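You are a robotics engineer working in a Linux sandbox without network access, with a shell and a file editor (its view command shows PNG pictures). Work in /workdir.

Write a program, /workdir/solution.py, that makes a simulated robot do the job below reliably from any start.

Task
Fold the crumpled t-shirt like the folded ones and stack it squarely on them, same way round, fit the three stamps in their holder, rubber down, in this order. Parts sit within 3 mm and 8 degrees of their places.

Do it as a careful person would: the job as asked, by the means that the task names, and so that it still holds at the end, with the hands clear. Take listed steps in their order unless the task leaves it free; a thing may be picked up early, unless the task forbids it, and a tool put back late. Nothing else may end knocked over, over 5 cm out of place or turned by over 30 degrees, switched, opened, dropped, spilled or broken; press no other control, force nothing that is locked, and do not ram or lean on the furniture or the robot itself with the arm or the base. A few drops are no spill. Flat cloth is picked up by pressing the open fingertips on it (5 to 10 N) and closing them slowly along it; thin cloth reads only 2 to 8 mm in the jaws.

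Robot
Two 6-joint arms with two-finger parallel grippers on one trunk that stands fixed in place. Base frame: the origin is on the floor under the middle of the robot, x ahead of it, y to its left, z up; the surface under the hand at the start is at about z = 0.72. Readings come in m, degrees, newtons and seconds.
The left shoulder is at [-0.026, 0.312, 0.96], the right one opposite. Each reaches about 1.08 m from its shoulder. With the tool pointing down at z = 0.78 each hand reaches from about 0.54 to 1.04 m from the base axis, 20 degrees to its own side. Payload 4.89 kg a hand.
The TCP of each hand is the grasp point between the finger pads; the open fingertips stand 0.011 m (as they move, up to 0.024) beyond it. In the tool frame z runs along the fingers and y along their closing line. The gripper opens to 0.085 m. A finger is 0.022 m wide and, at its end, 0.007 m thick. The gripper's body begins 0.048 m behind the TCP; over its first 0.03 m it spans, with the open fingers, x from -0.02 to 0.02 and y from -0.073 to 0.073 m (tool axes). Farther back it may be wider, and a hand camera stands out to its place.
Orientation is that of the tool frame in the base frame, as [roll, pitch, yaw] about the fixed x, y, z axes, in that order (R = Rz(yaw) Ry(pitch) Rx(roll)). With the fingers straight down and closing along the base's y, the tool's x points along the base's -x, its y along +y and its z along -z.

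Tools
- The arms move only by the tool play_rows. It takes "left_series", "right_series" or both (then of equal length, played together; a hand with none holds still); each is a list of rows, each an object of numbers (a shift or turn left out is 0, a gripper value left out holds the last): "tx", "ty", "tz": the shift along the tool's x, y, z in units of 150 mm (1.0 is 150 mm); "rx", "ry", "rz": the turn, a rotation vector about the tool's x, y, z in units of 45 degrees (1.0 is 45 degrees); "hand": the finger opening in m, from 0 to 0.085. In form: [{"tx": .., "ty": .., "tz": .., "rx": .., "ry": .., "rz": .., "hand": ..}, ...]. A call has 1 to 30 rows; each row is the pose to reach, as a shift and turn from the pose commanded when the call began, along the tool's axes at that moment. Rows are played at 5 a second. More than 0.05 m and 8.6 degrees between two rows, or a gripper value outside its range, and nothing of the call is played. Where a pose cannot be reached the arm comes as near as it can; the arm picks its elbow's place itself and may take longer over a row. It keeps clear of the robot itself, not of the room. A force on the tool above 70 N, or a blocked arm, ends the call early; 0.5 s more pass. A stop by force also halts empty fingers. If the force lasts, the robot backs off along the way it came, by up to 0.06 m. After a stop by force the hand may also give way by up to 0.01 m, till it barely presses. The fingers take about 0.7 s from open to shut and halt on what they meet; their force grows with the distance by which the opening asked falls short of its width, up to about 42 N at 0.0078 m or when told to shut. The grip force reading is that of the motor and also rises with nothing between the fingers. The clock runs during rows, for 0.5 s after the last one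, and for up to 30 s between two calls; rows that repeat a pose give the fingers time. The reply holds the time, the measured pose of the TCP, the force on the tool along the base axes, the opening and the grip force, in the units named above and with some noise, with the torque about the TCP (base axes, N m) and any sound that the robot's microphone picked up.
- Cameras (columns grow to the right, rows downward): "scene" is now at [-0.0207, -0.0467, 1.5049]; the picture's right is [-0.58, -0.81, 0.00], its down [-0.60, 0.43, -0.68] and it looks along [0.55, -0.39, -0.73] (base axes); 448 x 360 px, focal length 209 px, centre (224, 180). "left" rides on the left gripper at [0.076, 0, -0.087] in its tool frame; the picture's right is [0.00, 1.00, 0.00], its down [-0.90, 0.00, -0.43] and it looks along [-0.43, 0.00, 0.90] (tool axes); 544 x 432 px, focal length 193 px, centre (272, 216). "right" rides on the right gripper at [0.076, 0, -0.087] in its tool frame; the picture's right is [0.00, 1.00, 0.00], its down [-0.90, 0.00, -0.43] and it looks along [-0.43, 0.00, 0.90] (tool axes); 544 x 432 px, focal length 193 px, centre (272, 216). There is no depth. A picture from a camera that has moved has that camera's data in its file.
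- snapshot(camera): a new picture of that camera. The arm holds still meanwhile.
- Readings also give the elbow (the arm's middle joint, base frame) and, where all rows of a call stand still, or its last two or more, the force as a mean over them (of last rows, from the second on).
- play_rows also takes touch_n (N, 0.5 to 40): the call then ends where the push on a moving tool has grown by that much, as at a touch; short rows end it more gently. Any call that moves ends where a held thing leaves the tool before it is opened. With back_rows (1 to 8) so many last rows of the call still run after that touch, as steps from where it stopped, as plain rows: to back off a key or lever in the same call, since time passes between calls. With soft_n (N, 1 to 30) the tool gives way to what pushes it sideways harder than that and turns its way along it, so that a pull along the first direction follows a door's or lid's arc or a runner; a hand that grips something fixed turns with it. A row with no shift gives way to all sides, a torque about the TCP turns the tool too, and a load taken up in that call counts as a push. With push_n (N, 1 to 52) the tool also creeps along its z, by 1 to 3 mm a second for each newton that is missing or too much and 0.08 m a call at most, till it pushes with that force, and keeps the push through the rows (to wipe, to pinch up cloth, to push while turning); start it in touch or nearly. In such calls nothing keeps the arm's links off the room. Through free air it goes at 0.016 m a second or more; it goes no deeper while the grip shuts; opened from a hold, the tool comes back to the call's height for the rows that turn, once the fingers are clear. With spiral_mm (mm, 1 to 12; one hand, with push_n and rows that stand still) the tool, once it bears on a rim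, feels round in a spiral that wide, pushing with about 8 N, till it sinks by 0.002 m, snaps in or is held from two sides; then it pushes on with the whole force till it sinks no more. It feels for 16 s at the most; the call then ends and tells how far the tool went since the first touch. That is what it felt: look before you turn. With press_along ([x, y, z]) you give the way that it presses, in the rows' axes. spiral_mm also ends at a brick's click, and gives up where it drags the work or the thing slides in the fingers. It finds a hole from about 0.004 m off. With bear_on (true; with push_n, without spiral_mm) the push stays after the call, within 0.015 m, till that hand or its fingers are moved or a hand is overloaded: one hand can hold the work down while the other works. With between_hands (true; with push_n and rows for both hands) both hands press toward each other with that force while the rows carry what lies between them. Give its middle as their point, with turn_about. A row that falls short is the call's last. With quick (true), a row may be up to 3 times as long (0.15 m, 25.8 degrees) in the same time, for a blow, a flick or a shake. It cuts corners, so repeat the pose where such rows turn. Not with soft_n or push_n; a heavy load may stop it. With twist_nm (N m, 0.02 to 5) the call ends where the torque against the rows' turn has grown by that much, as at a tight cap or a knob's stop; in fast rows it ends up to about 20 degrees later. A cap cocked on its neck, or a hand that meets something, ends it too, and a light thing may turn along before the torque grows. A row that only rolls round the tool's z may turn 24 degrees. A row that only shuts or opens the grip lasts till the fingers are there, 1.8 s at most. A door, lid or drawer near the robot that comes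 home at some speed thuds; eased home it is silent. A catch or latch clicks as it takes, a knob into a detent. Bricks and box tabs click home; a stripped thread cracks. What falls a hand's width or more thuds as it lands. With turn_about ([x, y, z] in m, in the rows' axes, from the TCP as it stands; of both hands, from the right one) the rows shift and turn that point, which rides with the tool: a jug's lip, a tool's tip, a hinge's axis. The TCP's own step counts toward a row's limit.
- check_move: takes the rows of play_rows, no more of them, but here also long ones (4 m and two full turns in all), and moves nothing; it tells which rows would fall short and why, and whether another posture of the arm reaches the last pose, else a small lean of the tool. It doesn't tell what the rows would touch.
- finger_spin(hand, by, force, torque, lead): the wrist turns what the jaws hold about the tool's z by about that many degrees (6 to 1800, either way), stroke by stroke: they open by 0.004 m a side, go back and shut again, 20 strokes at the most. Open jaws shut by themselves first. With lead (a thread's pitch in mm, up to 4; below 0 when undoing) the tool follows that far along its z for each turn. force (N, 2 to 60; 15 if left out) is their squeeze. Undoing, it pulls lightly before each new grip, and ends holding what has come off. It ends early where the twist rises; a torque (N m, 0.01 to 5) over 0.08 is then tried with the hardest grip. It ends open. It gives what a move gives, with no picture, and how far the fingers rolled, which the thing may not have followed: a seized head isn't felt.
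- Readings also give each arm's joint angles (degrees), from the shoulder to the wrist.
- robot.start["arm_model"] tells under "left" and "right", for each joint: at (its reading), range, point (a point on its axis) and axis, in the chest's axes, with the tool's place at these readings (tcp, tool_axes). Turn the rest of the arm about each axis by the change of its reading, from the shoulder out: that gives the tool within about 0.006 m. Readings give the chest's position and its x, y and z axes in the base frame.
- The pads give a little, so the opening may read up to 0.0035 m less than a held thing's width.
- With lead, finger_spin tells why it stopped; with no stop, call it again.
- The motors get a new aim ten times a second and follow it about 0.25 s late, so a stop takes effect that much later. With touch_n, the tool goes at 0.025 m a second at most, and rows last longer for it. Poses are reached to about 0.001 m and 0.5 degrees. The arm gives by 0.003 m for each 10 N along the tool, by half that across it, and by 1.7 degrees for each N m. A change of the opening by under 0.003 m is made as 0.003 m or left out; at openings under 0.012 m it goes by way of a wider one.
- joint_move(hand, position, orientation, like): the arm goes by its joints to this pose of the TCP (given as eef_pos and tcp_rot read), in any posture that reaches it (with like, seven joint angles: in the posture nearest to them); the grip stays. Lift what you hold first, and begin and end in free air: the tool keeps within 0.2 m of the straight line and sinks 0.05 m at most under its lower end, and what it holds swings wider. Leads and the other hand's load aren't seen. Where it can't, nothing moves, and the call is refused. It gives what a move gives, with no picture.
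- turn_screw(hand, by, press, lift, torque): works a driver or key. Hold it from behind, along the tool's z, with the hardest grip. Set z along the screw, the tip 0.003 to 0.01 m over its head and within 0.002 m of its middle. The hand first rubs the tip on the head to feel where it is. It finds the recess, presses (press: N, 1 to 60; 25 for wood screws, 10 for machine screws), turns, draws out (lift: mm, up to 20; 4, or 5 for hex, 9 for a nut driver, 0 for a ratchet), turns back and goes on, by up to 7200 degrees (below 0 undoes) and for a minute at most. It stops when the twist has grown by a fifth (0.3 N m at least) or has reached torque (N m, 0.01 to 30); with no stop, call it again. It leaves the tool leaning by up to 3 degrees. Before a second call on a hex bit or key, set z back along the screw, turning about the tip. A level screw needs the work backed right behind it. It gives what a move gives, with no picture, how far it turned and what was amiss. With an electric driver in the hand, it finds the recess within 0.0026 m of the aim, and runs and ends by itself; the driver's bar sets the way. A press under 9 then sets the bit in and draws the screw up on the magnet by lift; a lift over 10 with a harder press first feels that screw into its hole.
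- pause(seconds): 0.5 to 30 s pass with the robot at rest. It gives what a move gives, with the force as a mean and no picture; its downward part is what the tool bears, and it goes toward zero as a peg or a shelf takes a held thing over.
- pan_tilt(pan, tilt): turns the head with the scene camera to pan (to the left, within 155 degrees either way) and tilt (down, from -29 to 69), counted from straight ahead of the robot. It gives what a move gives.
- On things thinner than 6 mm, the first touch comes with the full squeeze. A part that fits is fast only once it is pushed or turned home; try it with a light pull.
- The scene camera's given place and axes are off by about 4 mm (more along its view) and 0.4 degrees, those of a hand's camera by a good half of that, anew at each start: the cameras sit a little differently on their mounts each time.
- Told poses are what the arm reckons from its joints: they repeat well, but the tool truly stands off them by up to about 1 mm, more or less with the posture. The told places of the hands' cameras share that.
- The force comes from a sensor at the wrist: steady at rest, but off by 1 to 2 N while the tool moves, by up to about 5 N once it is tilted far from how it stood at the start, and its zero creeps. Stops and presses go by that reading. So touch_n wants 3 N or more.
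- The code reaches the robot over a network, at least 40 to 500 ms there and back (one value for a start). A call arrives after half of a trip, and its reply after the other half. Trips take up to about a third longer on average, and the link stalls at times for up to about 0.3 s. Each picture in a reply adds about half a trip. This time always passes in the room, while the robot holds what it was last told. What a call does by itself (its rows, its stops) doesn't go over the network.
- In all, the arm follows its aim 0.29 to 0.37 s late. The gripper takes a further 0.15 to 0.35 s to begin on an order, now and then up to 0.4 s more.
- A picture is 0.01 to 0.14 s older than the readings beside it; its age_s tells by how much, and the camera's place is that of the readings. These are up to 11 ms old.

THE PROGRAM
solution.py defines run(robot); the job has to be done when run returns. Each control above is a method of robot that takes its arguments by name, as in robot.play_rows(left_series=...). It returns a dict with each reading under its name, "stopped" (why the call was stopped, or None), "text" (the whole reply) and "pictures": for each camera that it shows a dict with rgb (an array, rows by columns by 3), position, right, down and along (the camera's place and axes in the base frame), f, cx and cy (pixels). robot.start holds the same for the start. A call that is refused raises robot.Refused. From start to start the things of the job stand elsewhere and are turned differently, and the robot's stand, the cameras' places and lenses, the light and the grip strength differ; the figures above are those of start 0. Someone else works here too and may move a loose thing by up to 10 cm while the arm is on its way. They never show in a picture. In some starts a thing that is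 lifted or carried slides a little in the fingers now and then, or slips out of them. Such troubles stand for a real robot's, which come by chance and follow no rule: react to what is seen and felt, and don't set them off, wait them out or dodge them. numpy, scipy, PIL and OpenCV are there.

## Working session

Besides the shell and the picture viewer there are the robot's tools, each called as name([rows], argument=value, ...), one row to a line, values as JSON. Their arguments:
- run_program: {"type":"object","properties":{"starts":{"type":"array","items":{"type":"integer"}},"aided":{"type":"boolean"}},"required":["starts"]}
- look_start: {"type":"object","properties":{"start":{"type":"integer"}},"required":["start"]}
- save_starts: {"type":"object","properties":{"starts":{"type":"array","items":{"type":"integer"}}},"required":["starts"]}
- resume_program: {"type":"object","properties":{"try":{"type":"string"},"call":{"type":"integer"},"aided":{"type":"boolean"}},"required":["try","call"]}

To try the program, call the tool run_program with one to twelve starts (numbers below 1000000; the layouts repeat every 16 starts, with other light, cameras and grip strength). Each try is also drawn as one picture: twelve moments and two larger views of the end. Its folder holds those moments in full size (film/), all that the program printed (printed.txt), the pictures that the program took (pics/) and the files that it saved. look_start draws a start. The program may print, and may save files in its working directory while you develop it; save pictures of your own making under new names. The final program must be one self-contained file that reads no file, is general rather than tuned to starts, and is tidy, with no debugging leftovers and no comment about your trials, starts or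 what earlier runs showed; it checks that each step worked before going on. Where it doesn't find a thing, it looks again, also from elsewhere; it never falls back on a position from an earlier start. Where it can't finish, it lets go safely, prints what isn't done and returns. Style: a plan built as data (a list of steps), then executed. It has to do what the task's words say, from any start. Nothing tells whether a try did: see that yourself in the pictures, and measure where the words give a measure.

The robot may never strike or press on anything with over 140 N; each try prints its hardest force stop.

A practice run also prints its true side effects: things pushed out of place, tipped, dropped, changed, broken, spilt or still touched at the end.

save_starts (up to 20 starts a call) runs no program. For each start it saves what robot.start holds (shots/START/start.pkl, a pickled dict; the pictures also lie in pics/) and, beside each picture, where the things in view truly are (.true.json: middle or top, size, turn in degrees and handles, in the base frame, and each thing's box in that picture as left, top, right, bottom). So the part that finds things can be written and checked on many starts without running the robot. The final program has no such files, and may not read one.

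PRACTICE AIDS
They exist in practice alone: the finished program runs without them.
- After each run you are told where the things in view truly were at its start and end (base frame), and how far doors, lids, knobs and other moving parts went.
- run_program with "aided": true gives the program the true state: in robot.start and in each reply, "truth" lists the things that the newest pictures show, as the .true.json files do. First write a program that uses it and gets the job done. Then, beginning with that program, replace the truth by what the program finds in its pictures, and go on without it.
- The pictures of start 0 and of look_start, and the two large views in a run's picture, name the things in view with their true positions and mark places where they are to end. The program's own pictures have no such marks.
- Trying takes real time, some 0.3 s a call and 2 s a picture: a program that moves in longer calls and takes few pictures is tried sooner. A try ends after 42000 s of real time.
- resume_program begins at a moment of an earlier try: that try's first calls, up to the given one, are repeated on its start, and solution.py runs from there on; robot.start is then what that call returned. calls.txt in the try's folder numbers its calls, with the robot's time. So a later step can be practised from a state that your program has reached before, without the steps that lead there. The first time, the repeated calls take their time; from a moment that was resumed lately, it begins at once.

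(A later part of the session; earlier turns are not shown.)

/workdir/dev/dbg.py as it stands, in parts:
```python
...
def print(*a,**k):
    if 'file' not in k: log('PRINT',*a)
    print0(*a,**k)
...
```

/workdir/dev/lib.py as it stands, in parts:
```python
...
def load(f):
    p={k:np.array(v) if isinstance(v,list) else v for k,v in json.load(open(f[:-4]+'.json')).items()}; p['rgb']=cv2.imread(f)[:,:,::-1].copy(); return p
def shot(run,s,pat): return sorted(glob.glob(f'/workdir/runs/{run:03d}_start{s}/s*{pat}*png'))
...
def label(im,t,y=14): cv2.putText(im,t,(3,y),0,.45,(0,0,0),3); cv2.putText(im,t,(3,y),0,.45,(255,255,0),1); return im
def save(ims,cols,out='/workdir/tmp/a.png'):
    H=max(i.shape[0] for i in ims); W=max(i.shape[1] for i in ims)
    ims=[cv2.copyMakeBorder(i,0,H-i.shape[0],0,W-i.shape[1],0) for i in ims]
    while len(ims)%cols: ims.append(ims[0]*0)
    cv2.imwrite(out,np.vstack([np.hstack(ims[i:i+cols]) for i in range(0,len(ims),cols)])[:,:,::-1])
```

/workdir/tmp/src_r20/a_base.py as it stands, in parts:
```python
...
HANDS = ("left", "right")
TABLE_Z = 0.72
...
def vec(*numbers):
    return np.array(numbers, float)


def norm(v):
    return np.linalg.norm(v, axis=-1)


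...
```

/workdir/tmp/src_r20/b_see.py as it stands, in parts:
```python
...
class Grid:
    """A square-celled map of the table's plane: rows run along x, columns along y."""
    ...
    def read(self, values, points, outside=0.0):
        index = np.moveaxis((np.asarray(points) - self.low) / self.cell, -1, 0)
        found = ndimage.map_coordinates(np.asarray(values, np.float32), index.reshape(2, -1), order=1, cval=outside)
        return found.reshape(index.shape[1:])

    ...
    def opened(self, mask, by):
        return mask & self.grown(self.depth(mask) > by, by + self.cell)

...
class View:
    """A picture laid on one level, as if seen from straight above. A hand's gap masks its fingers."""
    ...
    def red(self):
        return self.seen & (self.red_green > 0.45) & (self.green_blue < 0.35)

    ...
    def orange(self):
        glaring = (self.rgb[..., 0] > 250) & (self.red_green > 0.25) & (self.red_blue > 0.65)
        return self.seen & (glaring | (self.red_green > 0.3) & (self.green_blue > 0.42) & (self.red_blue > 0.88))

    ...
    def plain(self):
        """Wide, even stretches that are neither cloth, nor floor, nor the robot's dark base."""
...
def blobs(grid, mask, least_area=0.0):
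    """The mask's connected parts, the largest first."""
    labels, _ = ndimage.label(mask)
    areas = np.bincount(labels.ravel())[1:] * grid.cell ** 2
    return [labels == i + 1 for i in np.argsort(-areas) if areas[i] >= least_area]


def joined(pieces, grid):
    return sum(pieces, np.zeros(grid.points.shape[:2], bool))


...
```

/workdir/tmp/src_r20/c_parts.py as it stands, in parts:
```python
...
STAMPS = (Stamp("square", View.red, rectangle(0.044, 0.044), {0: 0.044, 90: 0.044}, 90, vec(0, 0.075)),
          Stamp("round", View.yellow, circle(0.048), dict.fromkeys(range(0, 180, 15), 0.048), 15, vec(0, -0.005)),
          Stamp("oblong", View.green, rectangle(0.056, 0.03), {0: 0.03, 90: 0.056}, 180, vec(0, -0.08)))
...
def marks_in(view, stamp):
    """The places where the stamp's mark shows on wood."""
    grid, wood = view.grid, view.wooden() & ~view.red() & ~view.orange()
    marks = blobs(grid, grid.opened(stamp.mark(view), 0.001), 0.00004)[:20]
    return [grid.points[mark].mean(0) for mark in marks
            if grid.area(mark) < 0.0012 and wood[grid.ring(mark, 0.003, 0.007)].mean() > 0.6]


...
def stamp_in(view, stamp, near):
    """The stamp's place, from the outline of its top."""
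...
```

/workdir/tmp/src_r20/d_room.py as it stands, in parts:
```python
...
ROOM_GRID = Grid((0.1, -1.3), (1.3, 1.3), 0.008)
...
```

View /workdir/tmp/a.png

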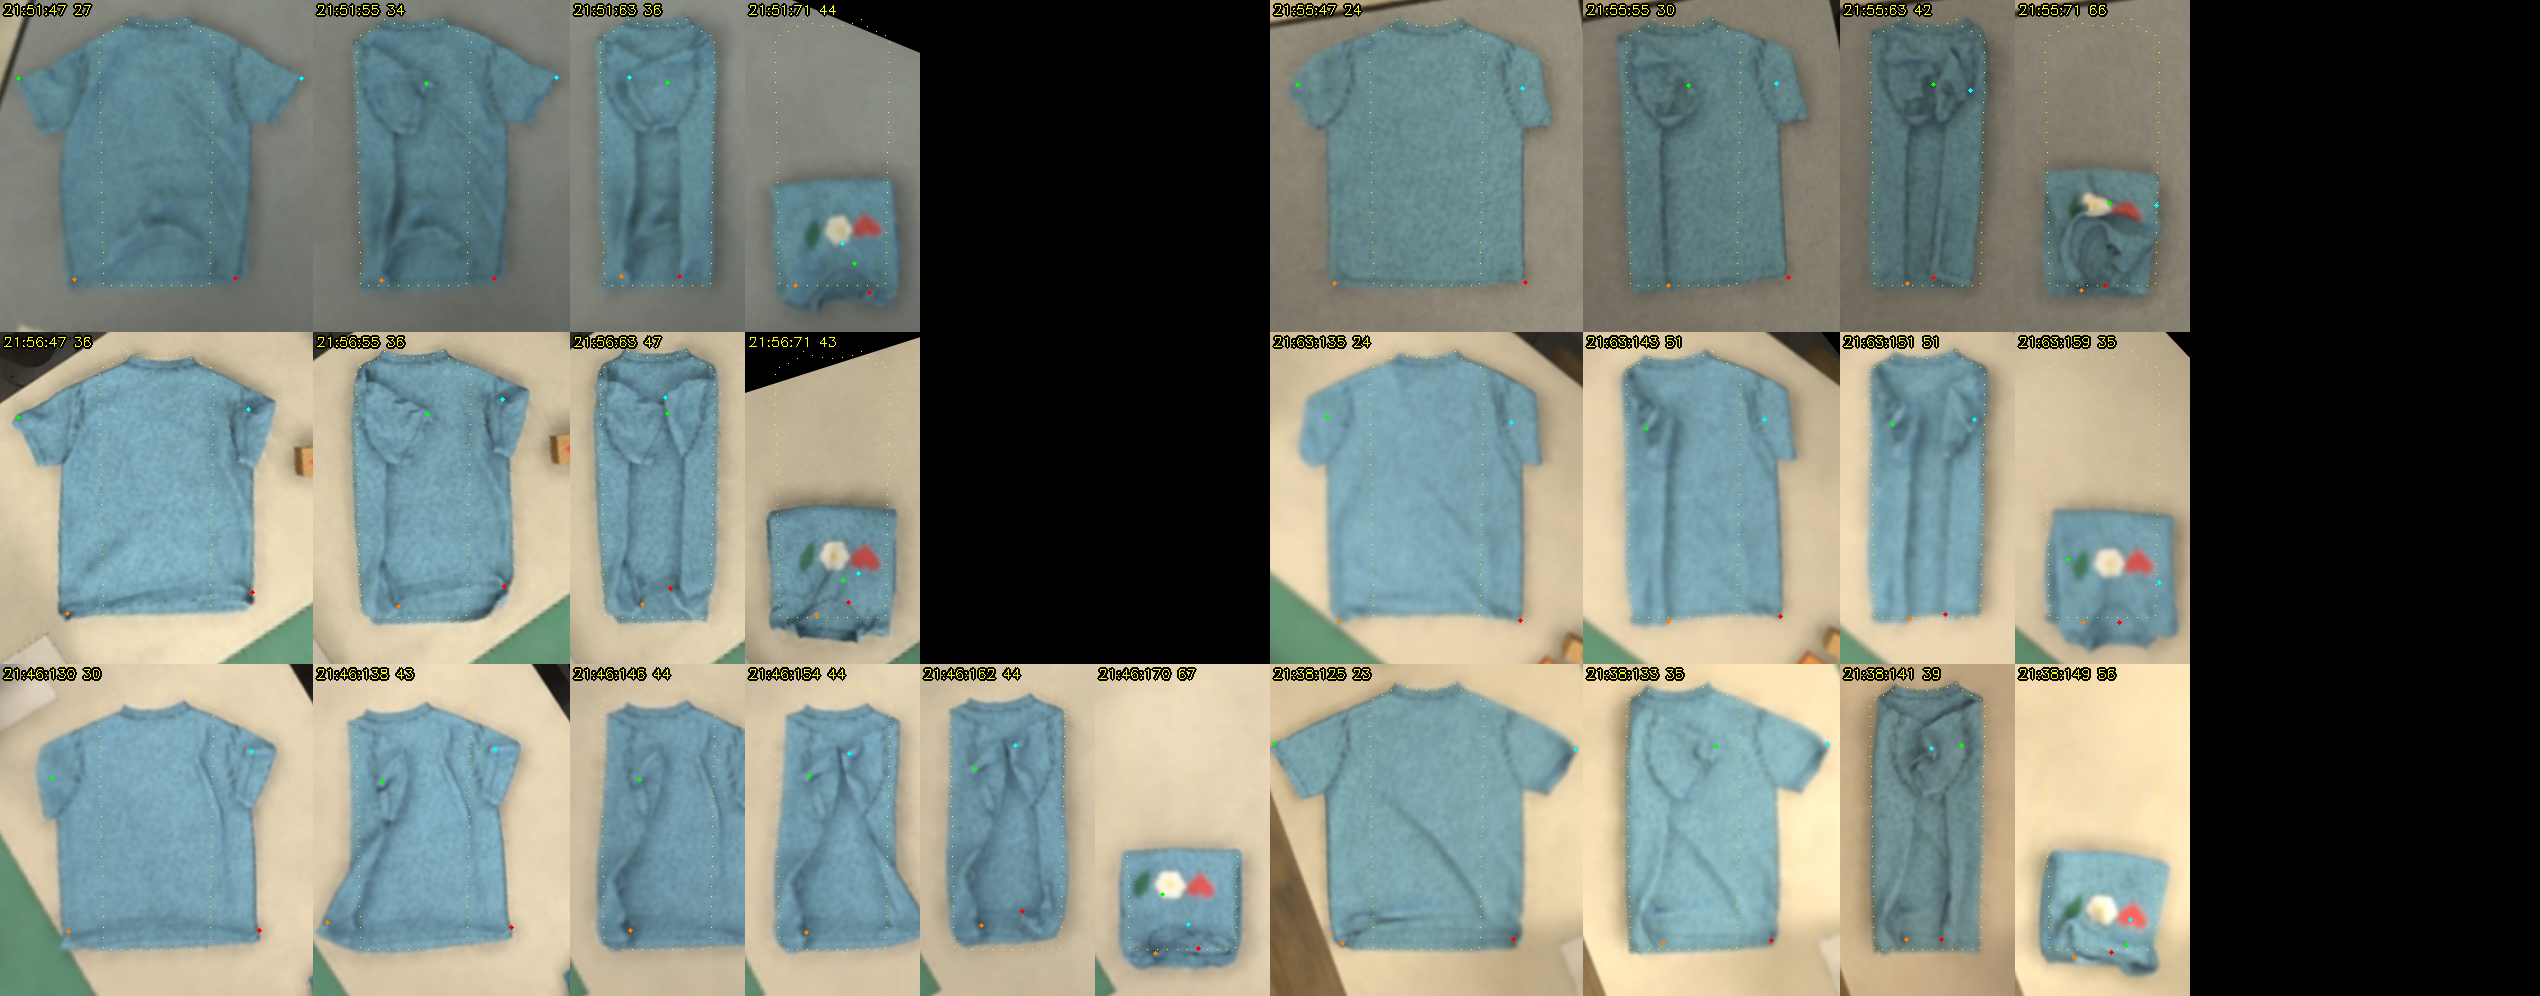

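```bash
cd /workdir && grep "#\|PRINT" runs/021_start46/log.txt | grep -v "back_of\|folding_margins" | cut -c1-170 | sed 's/cpu.*//' | head -70; grep -B6 "PRINT spread" runs/021_start46/log.txt | cut -c1-400
```

```text
  # find_pile packet 1.00 [0.436 0.584 3.611] area 0.0346 
  # survey places_to_fold [   0.278   -0.059 -150.   ] [ 0.001 -0.011] 
  # find_holder agreed_place [0.6039, 0.5996, 359.8807] from [[0.6039, 0.6002, 359.85], [0.6039, 0.599, -0.0886]] 
  # find_stamp agreed_place [0.5308, 0.3357, -26.2974] from [[0.5304, 0.3358, -26.2108], [0.5313, 0.3357, -26.384]] 
  # find_stamp agreed_place [0.5109, 0.6656, 0.0579] from [[0.5104, 0.666, 0.0584], [0.5115, 0.6652, 0.0574]] 
  # find_stamp agreed_place [0.5199, 0.6069, 9.5951] from [[0.5195, 0.6072, 9.4806], [0.5202, 0.6067, 9.7097]] 
  # make_room places_to_fold [   0.397   -0.05  -120.   ] [0.008 0.004] 
  # find_stamp agreed_place [0.5309, 0.3357, -26.3264] from [[0.5314, 0.3356, -26.4087], [0.5303, 0.3358, -26.2441]] 
  # stamp_way lowest_path [0.531 0.336] [0.673 0.696] [0.716 0.756] 0.742 {'square': [array([0.53 , 0.337])], 'round': [array([0.511, 0.663])], 'oblong': [array([0.519, 0
  # stamp_way best_way 0.068 ltall@1.8:68,lfar@3.0:182 {'left': ([0.53, 0.34, 0.76, -26.33], [0.72, 0.76, 0.76, -0.12, 0.0, 0.0])} 
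  # make_room places_to_fold [   0.397   -0.05  -120.   ] [0.008 0.003] 
  # by_edge find ['HEM'] 0.50 [ 0.548  0.257 58.754] area 0.20 print True 
  # by_edge find ['SHOULDERS'] 0.65 [   0.358   -0.128 -138.321] area 0.20 print True 
  # by_tip find ['CUFF'] 0.99 [ 0.515 -0.189  3.163] area 0.20 print True 
  # draw_out best_way 0.056 lfar@2.0:56,ltall@6.0:80 {'left': ([0.39, 0.0, 0.75, 0.29], [0.6, 0.37, 0.76, -30.0, -10.0, -17.32])} 
  # by_edge find ['HEM'] 0.77 [  0.103   0.252 159.098] area 0.35 print True 
  # by_edge find ['SHOULDERS'] 0.82 [  0.352   0.144 146.998] area 0.35 print True 
  # broadside_way best_way 0.033 lnear@6.2:33,rfar@6.0:44 {'left': ([0.58, 0.34, 0.75, -37.55], [0.3, 0.39, 0.75, 80.0, -19.86, 2.35]), 'right': ([0.45, -0.0, 0.75, 4.78]
  # by_edge find ['HEM'] 1.00 [ 0.529  0.506 86.48 ] area 0.70 print True 
  # lay_flat best_way -0.002 apart@5.0:-2,rfar@6.0:34 {'right': ([0.38, 0.12, 0.75, -3.52], [0.42, 0.36, 0.75, -20.0, -1.33, -4.85]), 'left': ([0.63, 0.1, 0.75, -3.52], [
PRINT spread the shirt out on its face: a move ended early (out of reach)
  # by_edge find ['HEM'] 1.00 [   0.356   -0.147 -110.993] area 0.87 print False 
  # lay_flat best_way 0.031 rfar@1.0:31,rtall@0.0:57 {'right': ([0.62, 0.18, 0.75, -20.99], [0.67, 0.21, 0.75, -30.0, 1.93, -1.45]), 'left': ([0.37, 0.26, 0.75, -20.99], 
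  # by_sleeve best_way -0.006 ltall@2.0:3,lroll@1.0:130 {'left': ([0.6, -0.06, 0.75, -124.34], [0.59, -0.07, 0.76, -124.34, -0.0, -16.0])} 
  # by_sleeve best_way 0.025 lself@2.0:25,lnear@0.0:58 {'left': ([0.32, 0.17, 0.75, -124.34], [0.25, 0.17, 0.75, -124.34, -32.0, 0.0])} 
  # by_sleeve best_way 0.012 ltall@0.0:25,lroll@0.0:147 {'left': ([0.55, -0.05, 0.75, 60.72], [0.54, -0.06, 0.76, 60.72, -0.0, -16.0])} 
  # by_edge find ['HEM'] 1.00 [   0.289   -0.069 -118.609] area 0.86 print False 
  # lay_flat best_way 0.027 lnear@0.0:27,rfar@1.0:28 {'right': ([0.59, 0.21, 0.75, 151.39], [0.7, 0.23, 0.75, 150.0, 5.54, 2.01]), 'left': ([0.36, 0.34, 0.75, -28.61], [0
  # by_edge find ['HEM'] 1.00 [   0.384   -0.05  -122.019] area 0.88 print False 
  # lay_flat best_way -0.007 rfar@0.0:13,apart@2.0:65 {'right': ([0.7, 0.22, 0.75, -32.02], [0.7, 0.23, 0.75, -30.0, 14.49, -5.08]), 'left': ([0.48, 0.35, 0.75, -32.02], 
  # shirt_as find ['BODY'] 1.00 [   0.393   -0.053 -120.983] area 0.88 print False 
  # shirt_as find [] 0.84 [   0.507   -0.071 -104.465] area 0.88 print False 
  # shirt_as find ['HALF_OPEN'] 0.67 [   0.516   -0.09  -107.969] area 0.88 print False 
  # first_with_room best_way -0.092 apart@0.0:-87,rroll@4.0:-8 {'left': ([0.61, -0.0, 0.75, -120.98], [0.48, 0.07, 0.76, -120.98, 25.72, -15.44]), 'right': ([0.71, 0.23, 
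  # first_with_room best_way 0.050 ltall@0.0:60,lself@4.0:120 {'left': ([0.61, -0.0, 0.75, -120.98], [0.48, 0.07, 0.76, -120.98, 25.72, -15.44])} 
  # shirt_as find ['BODY'] 0.74 [   0.312    0.042 -137.17 ] area 0.70 print False 
  # shirt_as find [] 0.91 [   0.371   -0.042 -123.421] area 0.70 print False 
  # shirt_as find ['HALF_OPEN'] 0.88 [   0.402   -0.057 -117.262] area 0.70 print False 
  # first_with_room best_way 0.077 ltall@0.0:96,lnear@4.0:199 {'left': ([0.69, 0.23, 0.75, 56.58], [0.63, 0.27, 0.76, 56.58, 25.04, -16.52])} 
  # shirt_as find ['BODY'] 0.66 [   0.417   -0.06  -115.002] area 0.67 print False 
  # shirt_as find [] 0.88 [   0.378   -0.044 -121.646] area 0.67 print False 
  # shirt_as find ['HALF_OPEN'] 1.00 [   0.399   -0.053 -118.545] area 0.67 print False 
  # shirt_as find ['HALF_OPEN'] 1.00 [   0.399   -0.053 -118.548] area 0.67 print False 
  # shirt_as find [] 0.85 [   0.393   -0.051 -118.8  ] area 0.67 print False 
  # shirt_as find ['STRIP'] 0.67 [   0.403   -0.045 -108.084] area 0.67 print False 
  # first_with_room best_way -0.022 rroll@0.0:-18,rtall@4.0:9 {'right': ([0.32, 0.14, 0.75, -118.55], [0.45, 0.07, 0.76, -118.55, -26.35, 14.34]), 'left': ([0.48, 0.36, 0
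  # first_with_room best_way 0.058 lself@0.0:76,ltall@4.0:85 {'left': ([0.32, 0.14, 0.75, 61.45], [0.45, 0.07, 0.76, 61.45, -26.35, 14.34])} 
  # shirt_as find ['HALF_OPEN'] 0.81 [   0.392   -0.05  -119.981] area 0.54 print False 
  # shirt_as find [] 0.97 [   0.403   -0.059 -118.027] area 0.54 print False 
  # shirt_as find ['STRIP'] 0.89 [   0.392   -0.049 -119.24 ] area 0.54 print False 
  # first_with_room best_way 0.109 ltall@4.0:116,lnear@0.0:126 {'left': ([0.48, 0.35, 0.75, 61.97], [0.56, 0.31, 0.76, 61.97, -26.48, 14.1])} 
  # shirt_as find ['HALF_OPEN'] 0.74 [   0.397   -0.035 -120.785] area 0.51 print False 
  # shirt_as find [] 0.92 [   0.396   -0.04  -120.865] area 0.51 print False 
  # shirt_as find ['STRIP'] 0.99 [   0.392   -0.037 -120.681] area 0.51 print False 
  # is_packet packet None 
  # shirt_as find ['STRIP'] 0.99 [   0.391   -0.044 -119.813] area 0.51 print False 
  # first_with_room best_way 0.017 apart@0.0:18,rfar@3.0:25 {'right': ([0.49, -0.0, 0.75, 150.19], [0.65, 0.26, 0.77, 149.15, 0.32, 5.15]), 'left': ([0.37, 0.06, 0.75, -2
  # is_packet packet 0.96 [ 0.642  0.367 56.256] area 0.0350 
  # is_packet packet 0.96 [ 0.642  0.367 56.256] area 0.0350 
  # stack_shirt packet 0.96 [ 0.642  0.367 56.256] area 0.0350 
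  # seen packet 0.97 [ 0.639  0.367 56.419] area 0.0336 
  # find_pile packet 1.00 [0.436 0.583 3.283] area 0.0346 
  # carry_to_pile packet 0.96 [ 0.642  0.367 56.256] area 0.0350 
  # carry_to_pile best_way 0.015 lself@2.0:15,lroll@1.0:28 {'left': ([0.6, 0.3, 0.75, 146.26], [0.4, 0.59, 0.8, 102.28, -19.54, -4.25])} 
  # seen packet 0.94 [0.435 0.601 6.794] area 0.0363 
  # pat_down best_way 0.017 lnear@7.0:17,lself@1.0:64 {'left': ([0.37, 0.58, 0.85, 3.28], [0.37, 0.58, 0.85, 3.28, 0.0, 0.0])} 
  # seen packet 0.96 [0.434 0.601 6.96 ] area 0.0361 
  # is_packet packet 0.96 [0.435 0.601 6.552] area 0.0371 
  # carry_to_pile packet 0.96 [0.435 0.601 6.552] area 0.0371 
  # carry_to_pile best_way 0.015 lself@2.0:15,lnear@0.0:89 {'left': ([0.37, 0.59, 0.79, 96.55], [0.4, 0.59, 0.8, 102.28, -19.54, -4.25])} 
78 pinch left=4 right=4 real 20 t 259.5  l [0.6285, 0.0844, 0.7472] F[-0.5, 0.7, -0.7] g0.04/0.1 r [0.3793, 0.1001, 0.7469] F[0.0, 0.4, 0.4] g0.0396/0.0
79 snap right pinch-check_cloth_unmoved 0.69 0.745
80 pinch left=8 right=8 push_=6 real 100 t 263.0  l [0.6302, 0.1045, 0.7454] F[0.0, -0.5, 5.0] g0.0041/8.8 r [0.3808, 0.1213, 0.7458] F[1.9, 0.1, 6.4] g0.0041/10.3
81 carry left=14 right=14 real 104 t 266.7  l [0.5047, -0.1465, 1.1924] F[0.0, 1.1, -1.6] g0.0037/7.9 r [0.2695, -0.058, 1.1952] F[0.9, 0.6, -0.7] g0.0041/10.4
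82 lay_down left=13 right=13 real 111 t 270.5  l [0.6297, 0.2056, 0.802] F[-1.4, -0.1, -1.8] g0.0037/8.1 r [0.3833, 0.2564, 0.8377] F[0.7, -0.4, -1.1] g0.0041/10.7
      ['right hand out of reach, approached as far as the arm can: row 10 (row 10: the arm would meet the other arm; short by 0.051 m and 1.0 degrees)']
PRINT spread the shirt out on its face: a move ended early (out of reach)
```

```bash
cd /workdir && grep "#\|PRINT\|snap" runs/021_start38/log.txt | cut -c1-150 | head -50; python - <<'EOF'
exec(open('/workdir/dev/lib.py').read())
fs=shot(21,38,'stamp')[:8]
save([label(load(f)['rgb'],os.path.basename(f)[:40]) for f in fs],4); print('OK')
EOF
```

```text
2 snap left survey 0.21 0.838
3 snap right survey 0.21 0.838
5 snap scene survey 0.21 0.838
7 snap left survey 0.21 0.838
8 snap right survey 0.21 0.838
10 snap left survey 0.21 0.838
11 snap right survey 0.21 0.838
13 snap left survey 0.21 0.838
14 snap right survey 0.21 0.838
16 snap left find_pile-look 0.21 0.838
  # find_pile packet 1.00 [ 0.414  0.277 46.193] area 0.0330 cpu 0.0
  # places_to_fold folding_margins 0.018 cpu 33.7
  # survey places_to_fold [  0.589   0.138 120.   ] [-0.005 -0.015] cpu 42.6
18 snap left find_holder-look 0.21 0.838
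20 snap left find_holder-look_closely 0.21 0.838
22 snap left find_holder-look_closely 0.21 0.838
  # find_holder agreed_place [0.5341, 0.3913, 45.0691] from [[0.5377, 0.3914, 45.0989], [0.5304, 0.3912, 45.0393]] cpu 0.0
24 snap left find_stamp-look 0.21 0.838
26 snap left find_stamp-look 0.21 0.838
28 snap left find_stamp-look_closely 0.21 0.838
30 snap left find_stamp-look_closely 0.21 0.838
32 snap left find_stamp-look 0.21 0.838
34 snap left find_stamp-look 0.21 0.838
36 snap left find_stamp-look 0.21 0.838
38 snap left find_stamp-look 0.21 0.838
40 snap left find_stamp-look 0.21 0.838
42 snap left find_stamp-look 0.21 0.838
44 snap left find_stamp-look 0.21 0.838
46 snap left find_stamp-look 0.21 0.838
48 snap left find_stamp-look 0.21 0.838
50 snap right find_stamp-look 0.21 0.838
52 snap left find_stamp-look 0.21 0.838
PRINT make room to fold: the square stamp is not in view
54 snap left find_holder-look 0.21 0.838
56 snap left find_holder-look_closely 0.21 0.838
58 snap left find_holder-look_closely 0.21 0.838
  # find_holder agreed_place [0.5339, 0.3915, 45.0448] from [[0.5376, 0.3916, 45.0029], [0.5302, 0.3915, 45.0868]] cpu 0.0
60 snap left find_stamp-look 0.21 0.838
62 snap left find_stamp-look 0.21 0.838
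64 snap left find_stamp-look 0.21 0.838
66 snap left find_stamp-look_closely 0.21 0.838
68 snap left find_stamp-look_closely 0.21 0.838
70 snap left find_stamp-look 0.21 0.838
72 snap left find_stamp-look 0.21 0.838
74 snap left find_stamp-look 0.21 0.838
76 snap left find_stamp-look 0.21 0.838
78 snap left find_stamp-look 0.21 0.838
80 snap left find_stamp-look 0.21 0.838
82 snap left find_stamp-look 0.21 0.838
84 snap left find_stamp-look 0.21 0.838
OK
```

View /workdir/tmp/a.png

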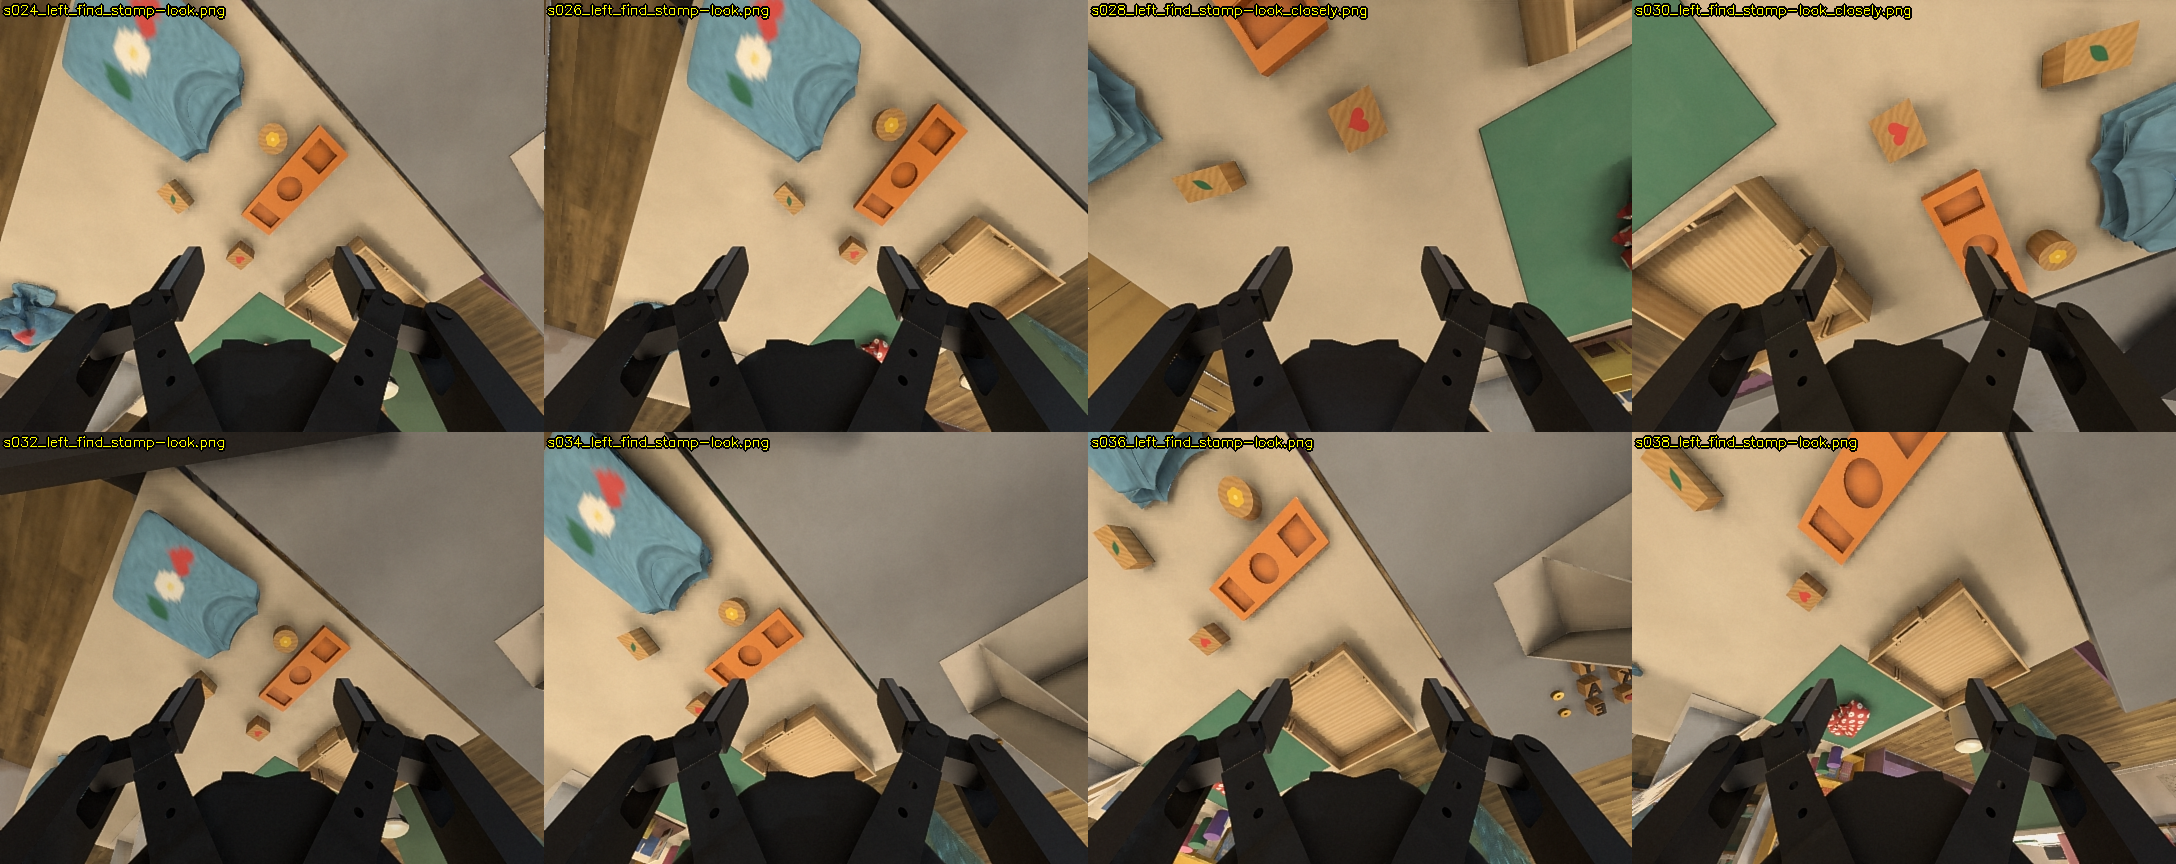

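```bash
cd /workdir && cat > tmp/t13.py <<'EOF'
exec(open('/workdir/dev/lib.py').read())
for f in shot(21,38,'stamp')[:8]:
    p=load(f); c=vec(.684,.273); v=View(p,Grid(c-.085,c+.085,.0005),.752,.085); d=norm(v.grid.points-c)
    def m(k): return np.round([np.median(a[k]) for a in (v.red_green,v.green_blue,v.red_blue)],2)
    ring=(d>.013)&(d<.019)
    print(os.path.basename(f)[:30],'heart',m(d<.003),'wood',m(ring),'table',m((d>.05)&(d<.07)),'orange share %.2f'%v.orange()[ring].mean(),'red %.2f'%v.red()[d<.004].mean(),marks_in(v,STAMPS[0]))
    try: print('   ',stamp_in(v,STAMPS[0],c))
    except Setback as e: print('   ',e)
EOF
python tmp/t13.py; ls shots | tr '\n' ' '; ls runs | tr '\n' ' '
```

```text
s024_left_find_stamp-look.png heart [0.88 0.29 1.17] wood [0.32 0.51 0.84] table [0.14 0.24 0.38] orange share 0.18 red 0.86 []
    the square stamp is not where it was seen
s026_left_find_stamp-look.png heart [0.74 0.31 1.06] wood [0.31 0.46 0.78] table [0.14 0.24 0.38] orange share 0.02 red 0.73 [array([0.6838, 0.2678])]
    the square stamp's outline is unclear
s028_left_find_stamp-look_clos heart [1.06 0.27 1.31] wood [0.34 0.57 0.92] table [0.15 0.25 0.4 ] orange share 0.88 red 0.69 []
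    the square stamp is not where it was seen
s030_left_find_stamp-look_clos heart [1.   0.23 1.23] wood [0.32 0.55 0.88] table [0.15 0.24 0.39] orange share 0.50 red 1.00 []
    the square stamp is not where it was seen
s032_left_find_stamp-look.png heart [0.78 0.32 1.11] wood [0.32 0.49 0.82] table [0.14 0.24 0.38] orange share 0.07 red 0.65 []
    the square stamp is not where it was seen
s034_left_find_stamp-look.png heart [0.91 0.27 1.19] wood [0.32 0.5  0.85] table [0.14 0.23 0.37] orange share 0.00 red 0.00 []
    the square stamp is not where it was seen
s036_left_find_stamp-look.png heart [0.95 0.27 1.21] wood [0.32 0.54 0.87] table [0.14 0.24 0.38] orange share 0.32 red 0.84 []
    the square stamp is not where it was seen
s038_left_find_stamp-look.png heart [0.97 0.26 1.22] wood [0.33 0.55 0.88] table [0.14 0.24 0.39] orange share 0.50 red 0.89 []
    the square stamp is not where it was seen
0 1 10 11 12 13 14 15 17 18 2 24 25 26 27 28 29 3 30 31 33 34 4 40 41 42 43 44 45 46 47 5 6 7 8 9 003_start1 004_start0 004_start1 004_start10 004_start11 004_start2 004_start3 004_start4 004_start5 004_start6 004_start7 004_start8 004_start9 005_start1 005_start11 005_start12 005_start14 005_start2 005_start8 006_start0 006_start1 006_start2 007_start1 007_start12 007_start13 007_start14 007_start2 007_start9 008_start13 009_start0 009_start1 009_start10 009_start11 009_start13 009_start14 009_start3 009_start4 009_start5 009_start6 009_start8 009_start9 011_start0 011_start1 011_start10 011_start13 011_start4 011_start6 012_start0 012_start1 012_start10 012_start13 012_start4 012_start6 013_start1 013_start2 013_start8 014_start0 014_start1 014_start10 014_start13 014_start4 014_start6 015_start0 015_start1 015_start10 015_start13 015_start4 015_start9 016_start10 017_start1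 018_start0 018_start11 018_start12 018_start13 018_start4 018_start9 019_start12 019_start13 019_start15 019_start6 019_start7 019_start9 020_start48 020_start50 020_start53 020_start54 020_start57 020_start62 021_start38 021_start46 021_start51 021_start55 021_start56 021_start63 
```

```bash
cd /workdir && cat > tmp/t14.py <<'EOF'
exec(open('/workdir/dev/lib.py').read())
rows=[]
for d in sorted(glob.glob('runs/0[12]*_start*')):
    fs=sorted(glob.glob(d+'/s*survey*png'))
    if not fs: continue
    s=int(d.split('start')[1])
    for cam in HANDS:
        vs=[View(load(f),ROOM_GRID,TABLE_Z,.085) for f in fs if cam in os.path.basename(f)][:4]
        if not vs: continue
        def col(sel):
            a=np.vstack([np.stack([v.red_green[m],v.green_blue[m],v.light[m]],-1) for v in vs for m in [sel(v)]])
            return np.median(a,0) if len(a)>20 else np.full(3,np.nan)
        g=ROOM_GRID
        blue=col(lambda v:joined(blobs(g,g.opened(v.blue(),.02),.01),g))
        pl=[v.plain() for v in vs]; a=np.vstack([np.stack([v.red_green[m],v.green_blue[m],v.light[m]],-1) for v,m in zip(vs,pl)])
        hi,lo=(np.percentile(a[:,0]+a[:,1],q) for q in (92,4)) if len(a) else (np.nan,np.nan)
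        hold=col(lambda v:joined(blobs(g,g.opened(v.orange(),.012),.005),g))
        rows.append((s,cam=='left',*blue,hi,lo,*hold))
        print(d[5:],cam[0],'blue',blue.round(2),'plain rb hi %.2f lo %.2f'%(hi,lo),'holder',hold.round(2))
R=np.array(rows); np.save('tmp/colours.npy',R)
EOF
python tmp/t14.py > tmp/t14.out; sort -t_ -k2 -u tmp/t14.out | awk '{k=substr($1,5) $2; if(!(k in s)){s[k]=1; print}}'
```

```text
015_start0 l blue [-0.34 -0.13  5.05] plain rb hi 0.15 lo -0.04 holder [0.43 0.57 4.94]
012_start0 r blue [-0.32 -0.12  5.22] plain rb hi 0.18 lo -0.21 holder [0.39 0.65 5.13]
011_start1 l blue [-0.31 -0.07  5.01] plain rb hi 0.27 lo -0.12 holder [0.49 0.67 4.92]
011_start1 r blue [-0.25 -0.05  4.82] plain rb hi 0.33 lo -0.06 holder [0.33 0.85 4.46]
012_start10 l blue [-0.3  -0.1   5.11] plain rb hi 0.22 lo -0.16 holder [0.42 0.59 5.01]
015_start10 r blue [-0.27 -0.08  4.98] plain rb hi 0.39 lo -0.13 holder [0.41 0.59 5.13]
018_start11 l blue [-0.26 -0.1   5.11] plain rb hi 0.24 lo -0.11 holder [0.44 0.6  4.97]
018_start11 r blue [-0.27 -0.03  5.08] plain rb hi 0.29 lo -0.08 holder [0.41 0.64 5.02]
018_start12 l blue [-0.39 -0.12  5.14] plain rb hi 0.14 lo -0.25 holder [0.41 0.62 5.02]
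018_start12 r blue [-0.32 -0.09  4.93] plain rb hi 0.28 lo 0.07 holder [0.45 0.62 4.91]
019_start13 l blue [-0.32 -0.09  4.91] plain rb hi 0.25 lo -0.14 holder [0.49 0.67 4.81]
019_start13 r blue [-0.27 -0.06  4.94] plain rb hi 0.29 lo -0.08 holder [0.32 0.84 4.63]
019_start15 l blue [-0.33 -0.09  5.04] plain rb hi 0.23 lo -0.17 holder [0.48 0.65 4.84]
019_start15 r blue [-0.31 -0.06  4.87] plain rb hi 0.26 lo -0.14 holder [0.5  0.72 4.85]
021_start38 l blue [-0.24 -0.03  4.94] plain rb hi 0.39 lo 0.02 holder [0.54 0.71 4.83]
021_start38 r blue [-0.27 -0.04  5.09] plain rb hi 0.33 lo 0.11 holder [0.54 0.84 4.9 ]
015_start4 l blue [-0.32 -0.06  5.03] plain rb hi 0.27 lo 0.05 holder [0.48 0.65 4.84]
011_start4 r blue [-0.32 -0.06  4.9 ] plain rb hi 0.27 lo -0.11 holder [0.5  0.72 4.78]
021_start46 l blue [-0.3  -0.1   5.09] plain rb hi 0.24 lo -0.15 holder [0.48 0.63 4.96]
021_start46 r blue [-0.28 -0.05  4.83] plain rb hi 0.29 lo -0.10 holder [0.5  0.69 4.88]
020_start48 l blue [-0.31 -0.02  4.95] plain rb hi 0.32 lo 0.10 holder [0.47 0.67 4.86]
020_start48 r blue [-0.29 -0.02  4.93] plain rb hi 0.34 lo 0.10 holder [0.51 0.78 4.86]
020_start50 l blue [-0.3  -0.07  5.02] plain rb hi 0.26 lo -0.12 holder [0.48 0.68 4.89]
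020_start50 r blue [-0.31 -0.07  4.9 ] plain rb hi 0.24 lo 0.20 holder [0.47 0.64 5.02]
021_start51 l blue [-0.35 -0.07  4.92] plain rb hi 0.24 lo 0.02 holder [0.46 0.63 4.79]
021_start51 r blue [-0.3  -0.04  4.9 ] plain rb hi 0.33 lo 0.08 holder [0.53 0.76 4.76]
020_start53 l blue [-0.31 -0.11  5.34] plain rb hi 0.14 lo -0.01 holder [0.44 0.57 5.07]
020_start53 r blue [-0.33 -0.1   5.04] plain rb hi 0.21 lo -0.17 holder [0.45 0.67 4.89]
020_start54 l blue [-0.3  -0.05  4.86] plain rb hi 0.32 lo -0.07 holder [0.51 0.68 4.76]
020_start54 r blue [-0.29 -0.06  4.77] plain rb hi 0.32 lo 0.09 holder [0.56 0.88 4.57]
021_start55 l blue [-0.28 -0.02  4.88] plain rb hi 0.35 lo 0.14 holder [0.53 0.72 4.69]
021_start55 r blue [-0.29 -0.03  4.97] plain rb hi 0.33 lo -0.05 holder [0.52 0.76 4.86]
021_start56 l blue [-0.31 -0.09  5.06] plain rb hi 0.25 lo -0.14 holder [0.48 0.64 4.96]
021_start56 r blue [-0.3  -0.06  4.94] plain rb hi 0.30 lo -0.13 holder [0.48 0.69 4.94]
020_start57 l blue [-0.31 -0.09  4.85] plain rb hi 0.26 lo -0.15 holder [0.5  0.66 4.71]
020_start57 r blue [-0.28 -0.06  4.74] plain rb hi 0.30 lo -0.10 holder [0.32 0.87 4.48]
014_start6 l blue [-0.26 -0.07  5.18] plain rb hi 0.28 lo -0.10 holder [0.42 0.6  5.11]
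019_start6 r blue [-0.31 -0.1   5.04] plain rb hi 0.20 lo -0.00 holder [0.46 0.76 4.87]
020_start62 l blue [-0.3  -0.05  5.1 ] plain rb hi 0.29 lo -0.10 holder [0.46 0.68 4.98]
020_start62 r blue [-0.33 -0.07  4.85] plain rb hi 0.21 lo -0.19 holder [0.44 0.69 4.94]
021_start63 l blue [-0.3  -0.07  5.01] plain rb hi 0.28 lo -0.11 holder [0.49 0.65 4.95]
021_start63 r blue [-0.3  -0.05  4.8 ] plain rb hi 0.29 lo -0.11 holder [0.49 0.76 4.83]
019_start7 l blue [-0.33 -0.13  4.86] plain rb hi 0.21 lo -0.01 holder [0.48 0.57 4.82]
019_start7 r blue [-0.31 -0.09  4.89] plain rb hi 0.26 lo -0.12 holder [0.52 0.71 4.8 ]
018_start9 l blue [-0.3  -0.08  5.22] plain rb hi 0.25 lo -0.14 holder [0.46 0.64 5.06]
019_start9 r blue [-0.3  -0.08  4.88] plain rb hi 0.25 lo -0.14 holder [0.48 0.65 4.91]
```

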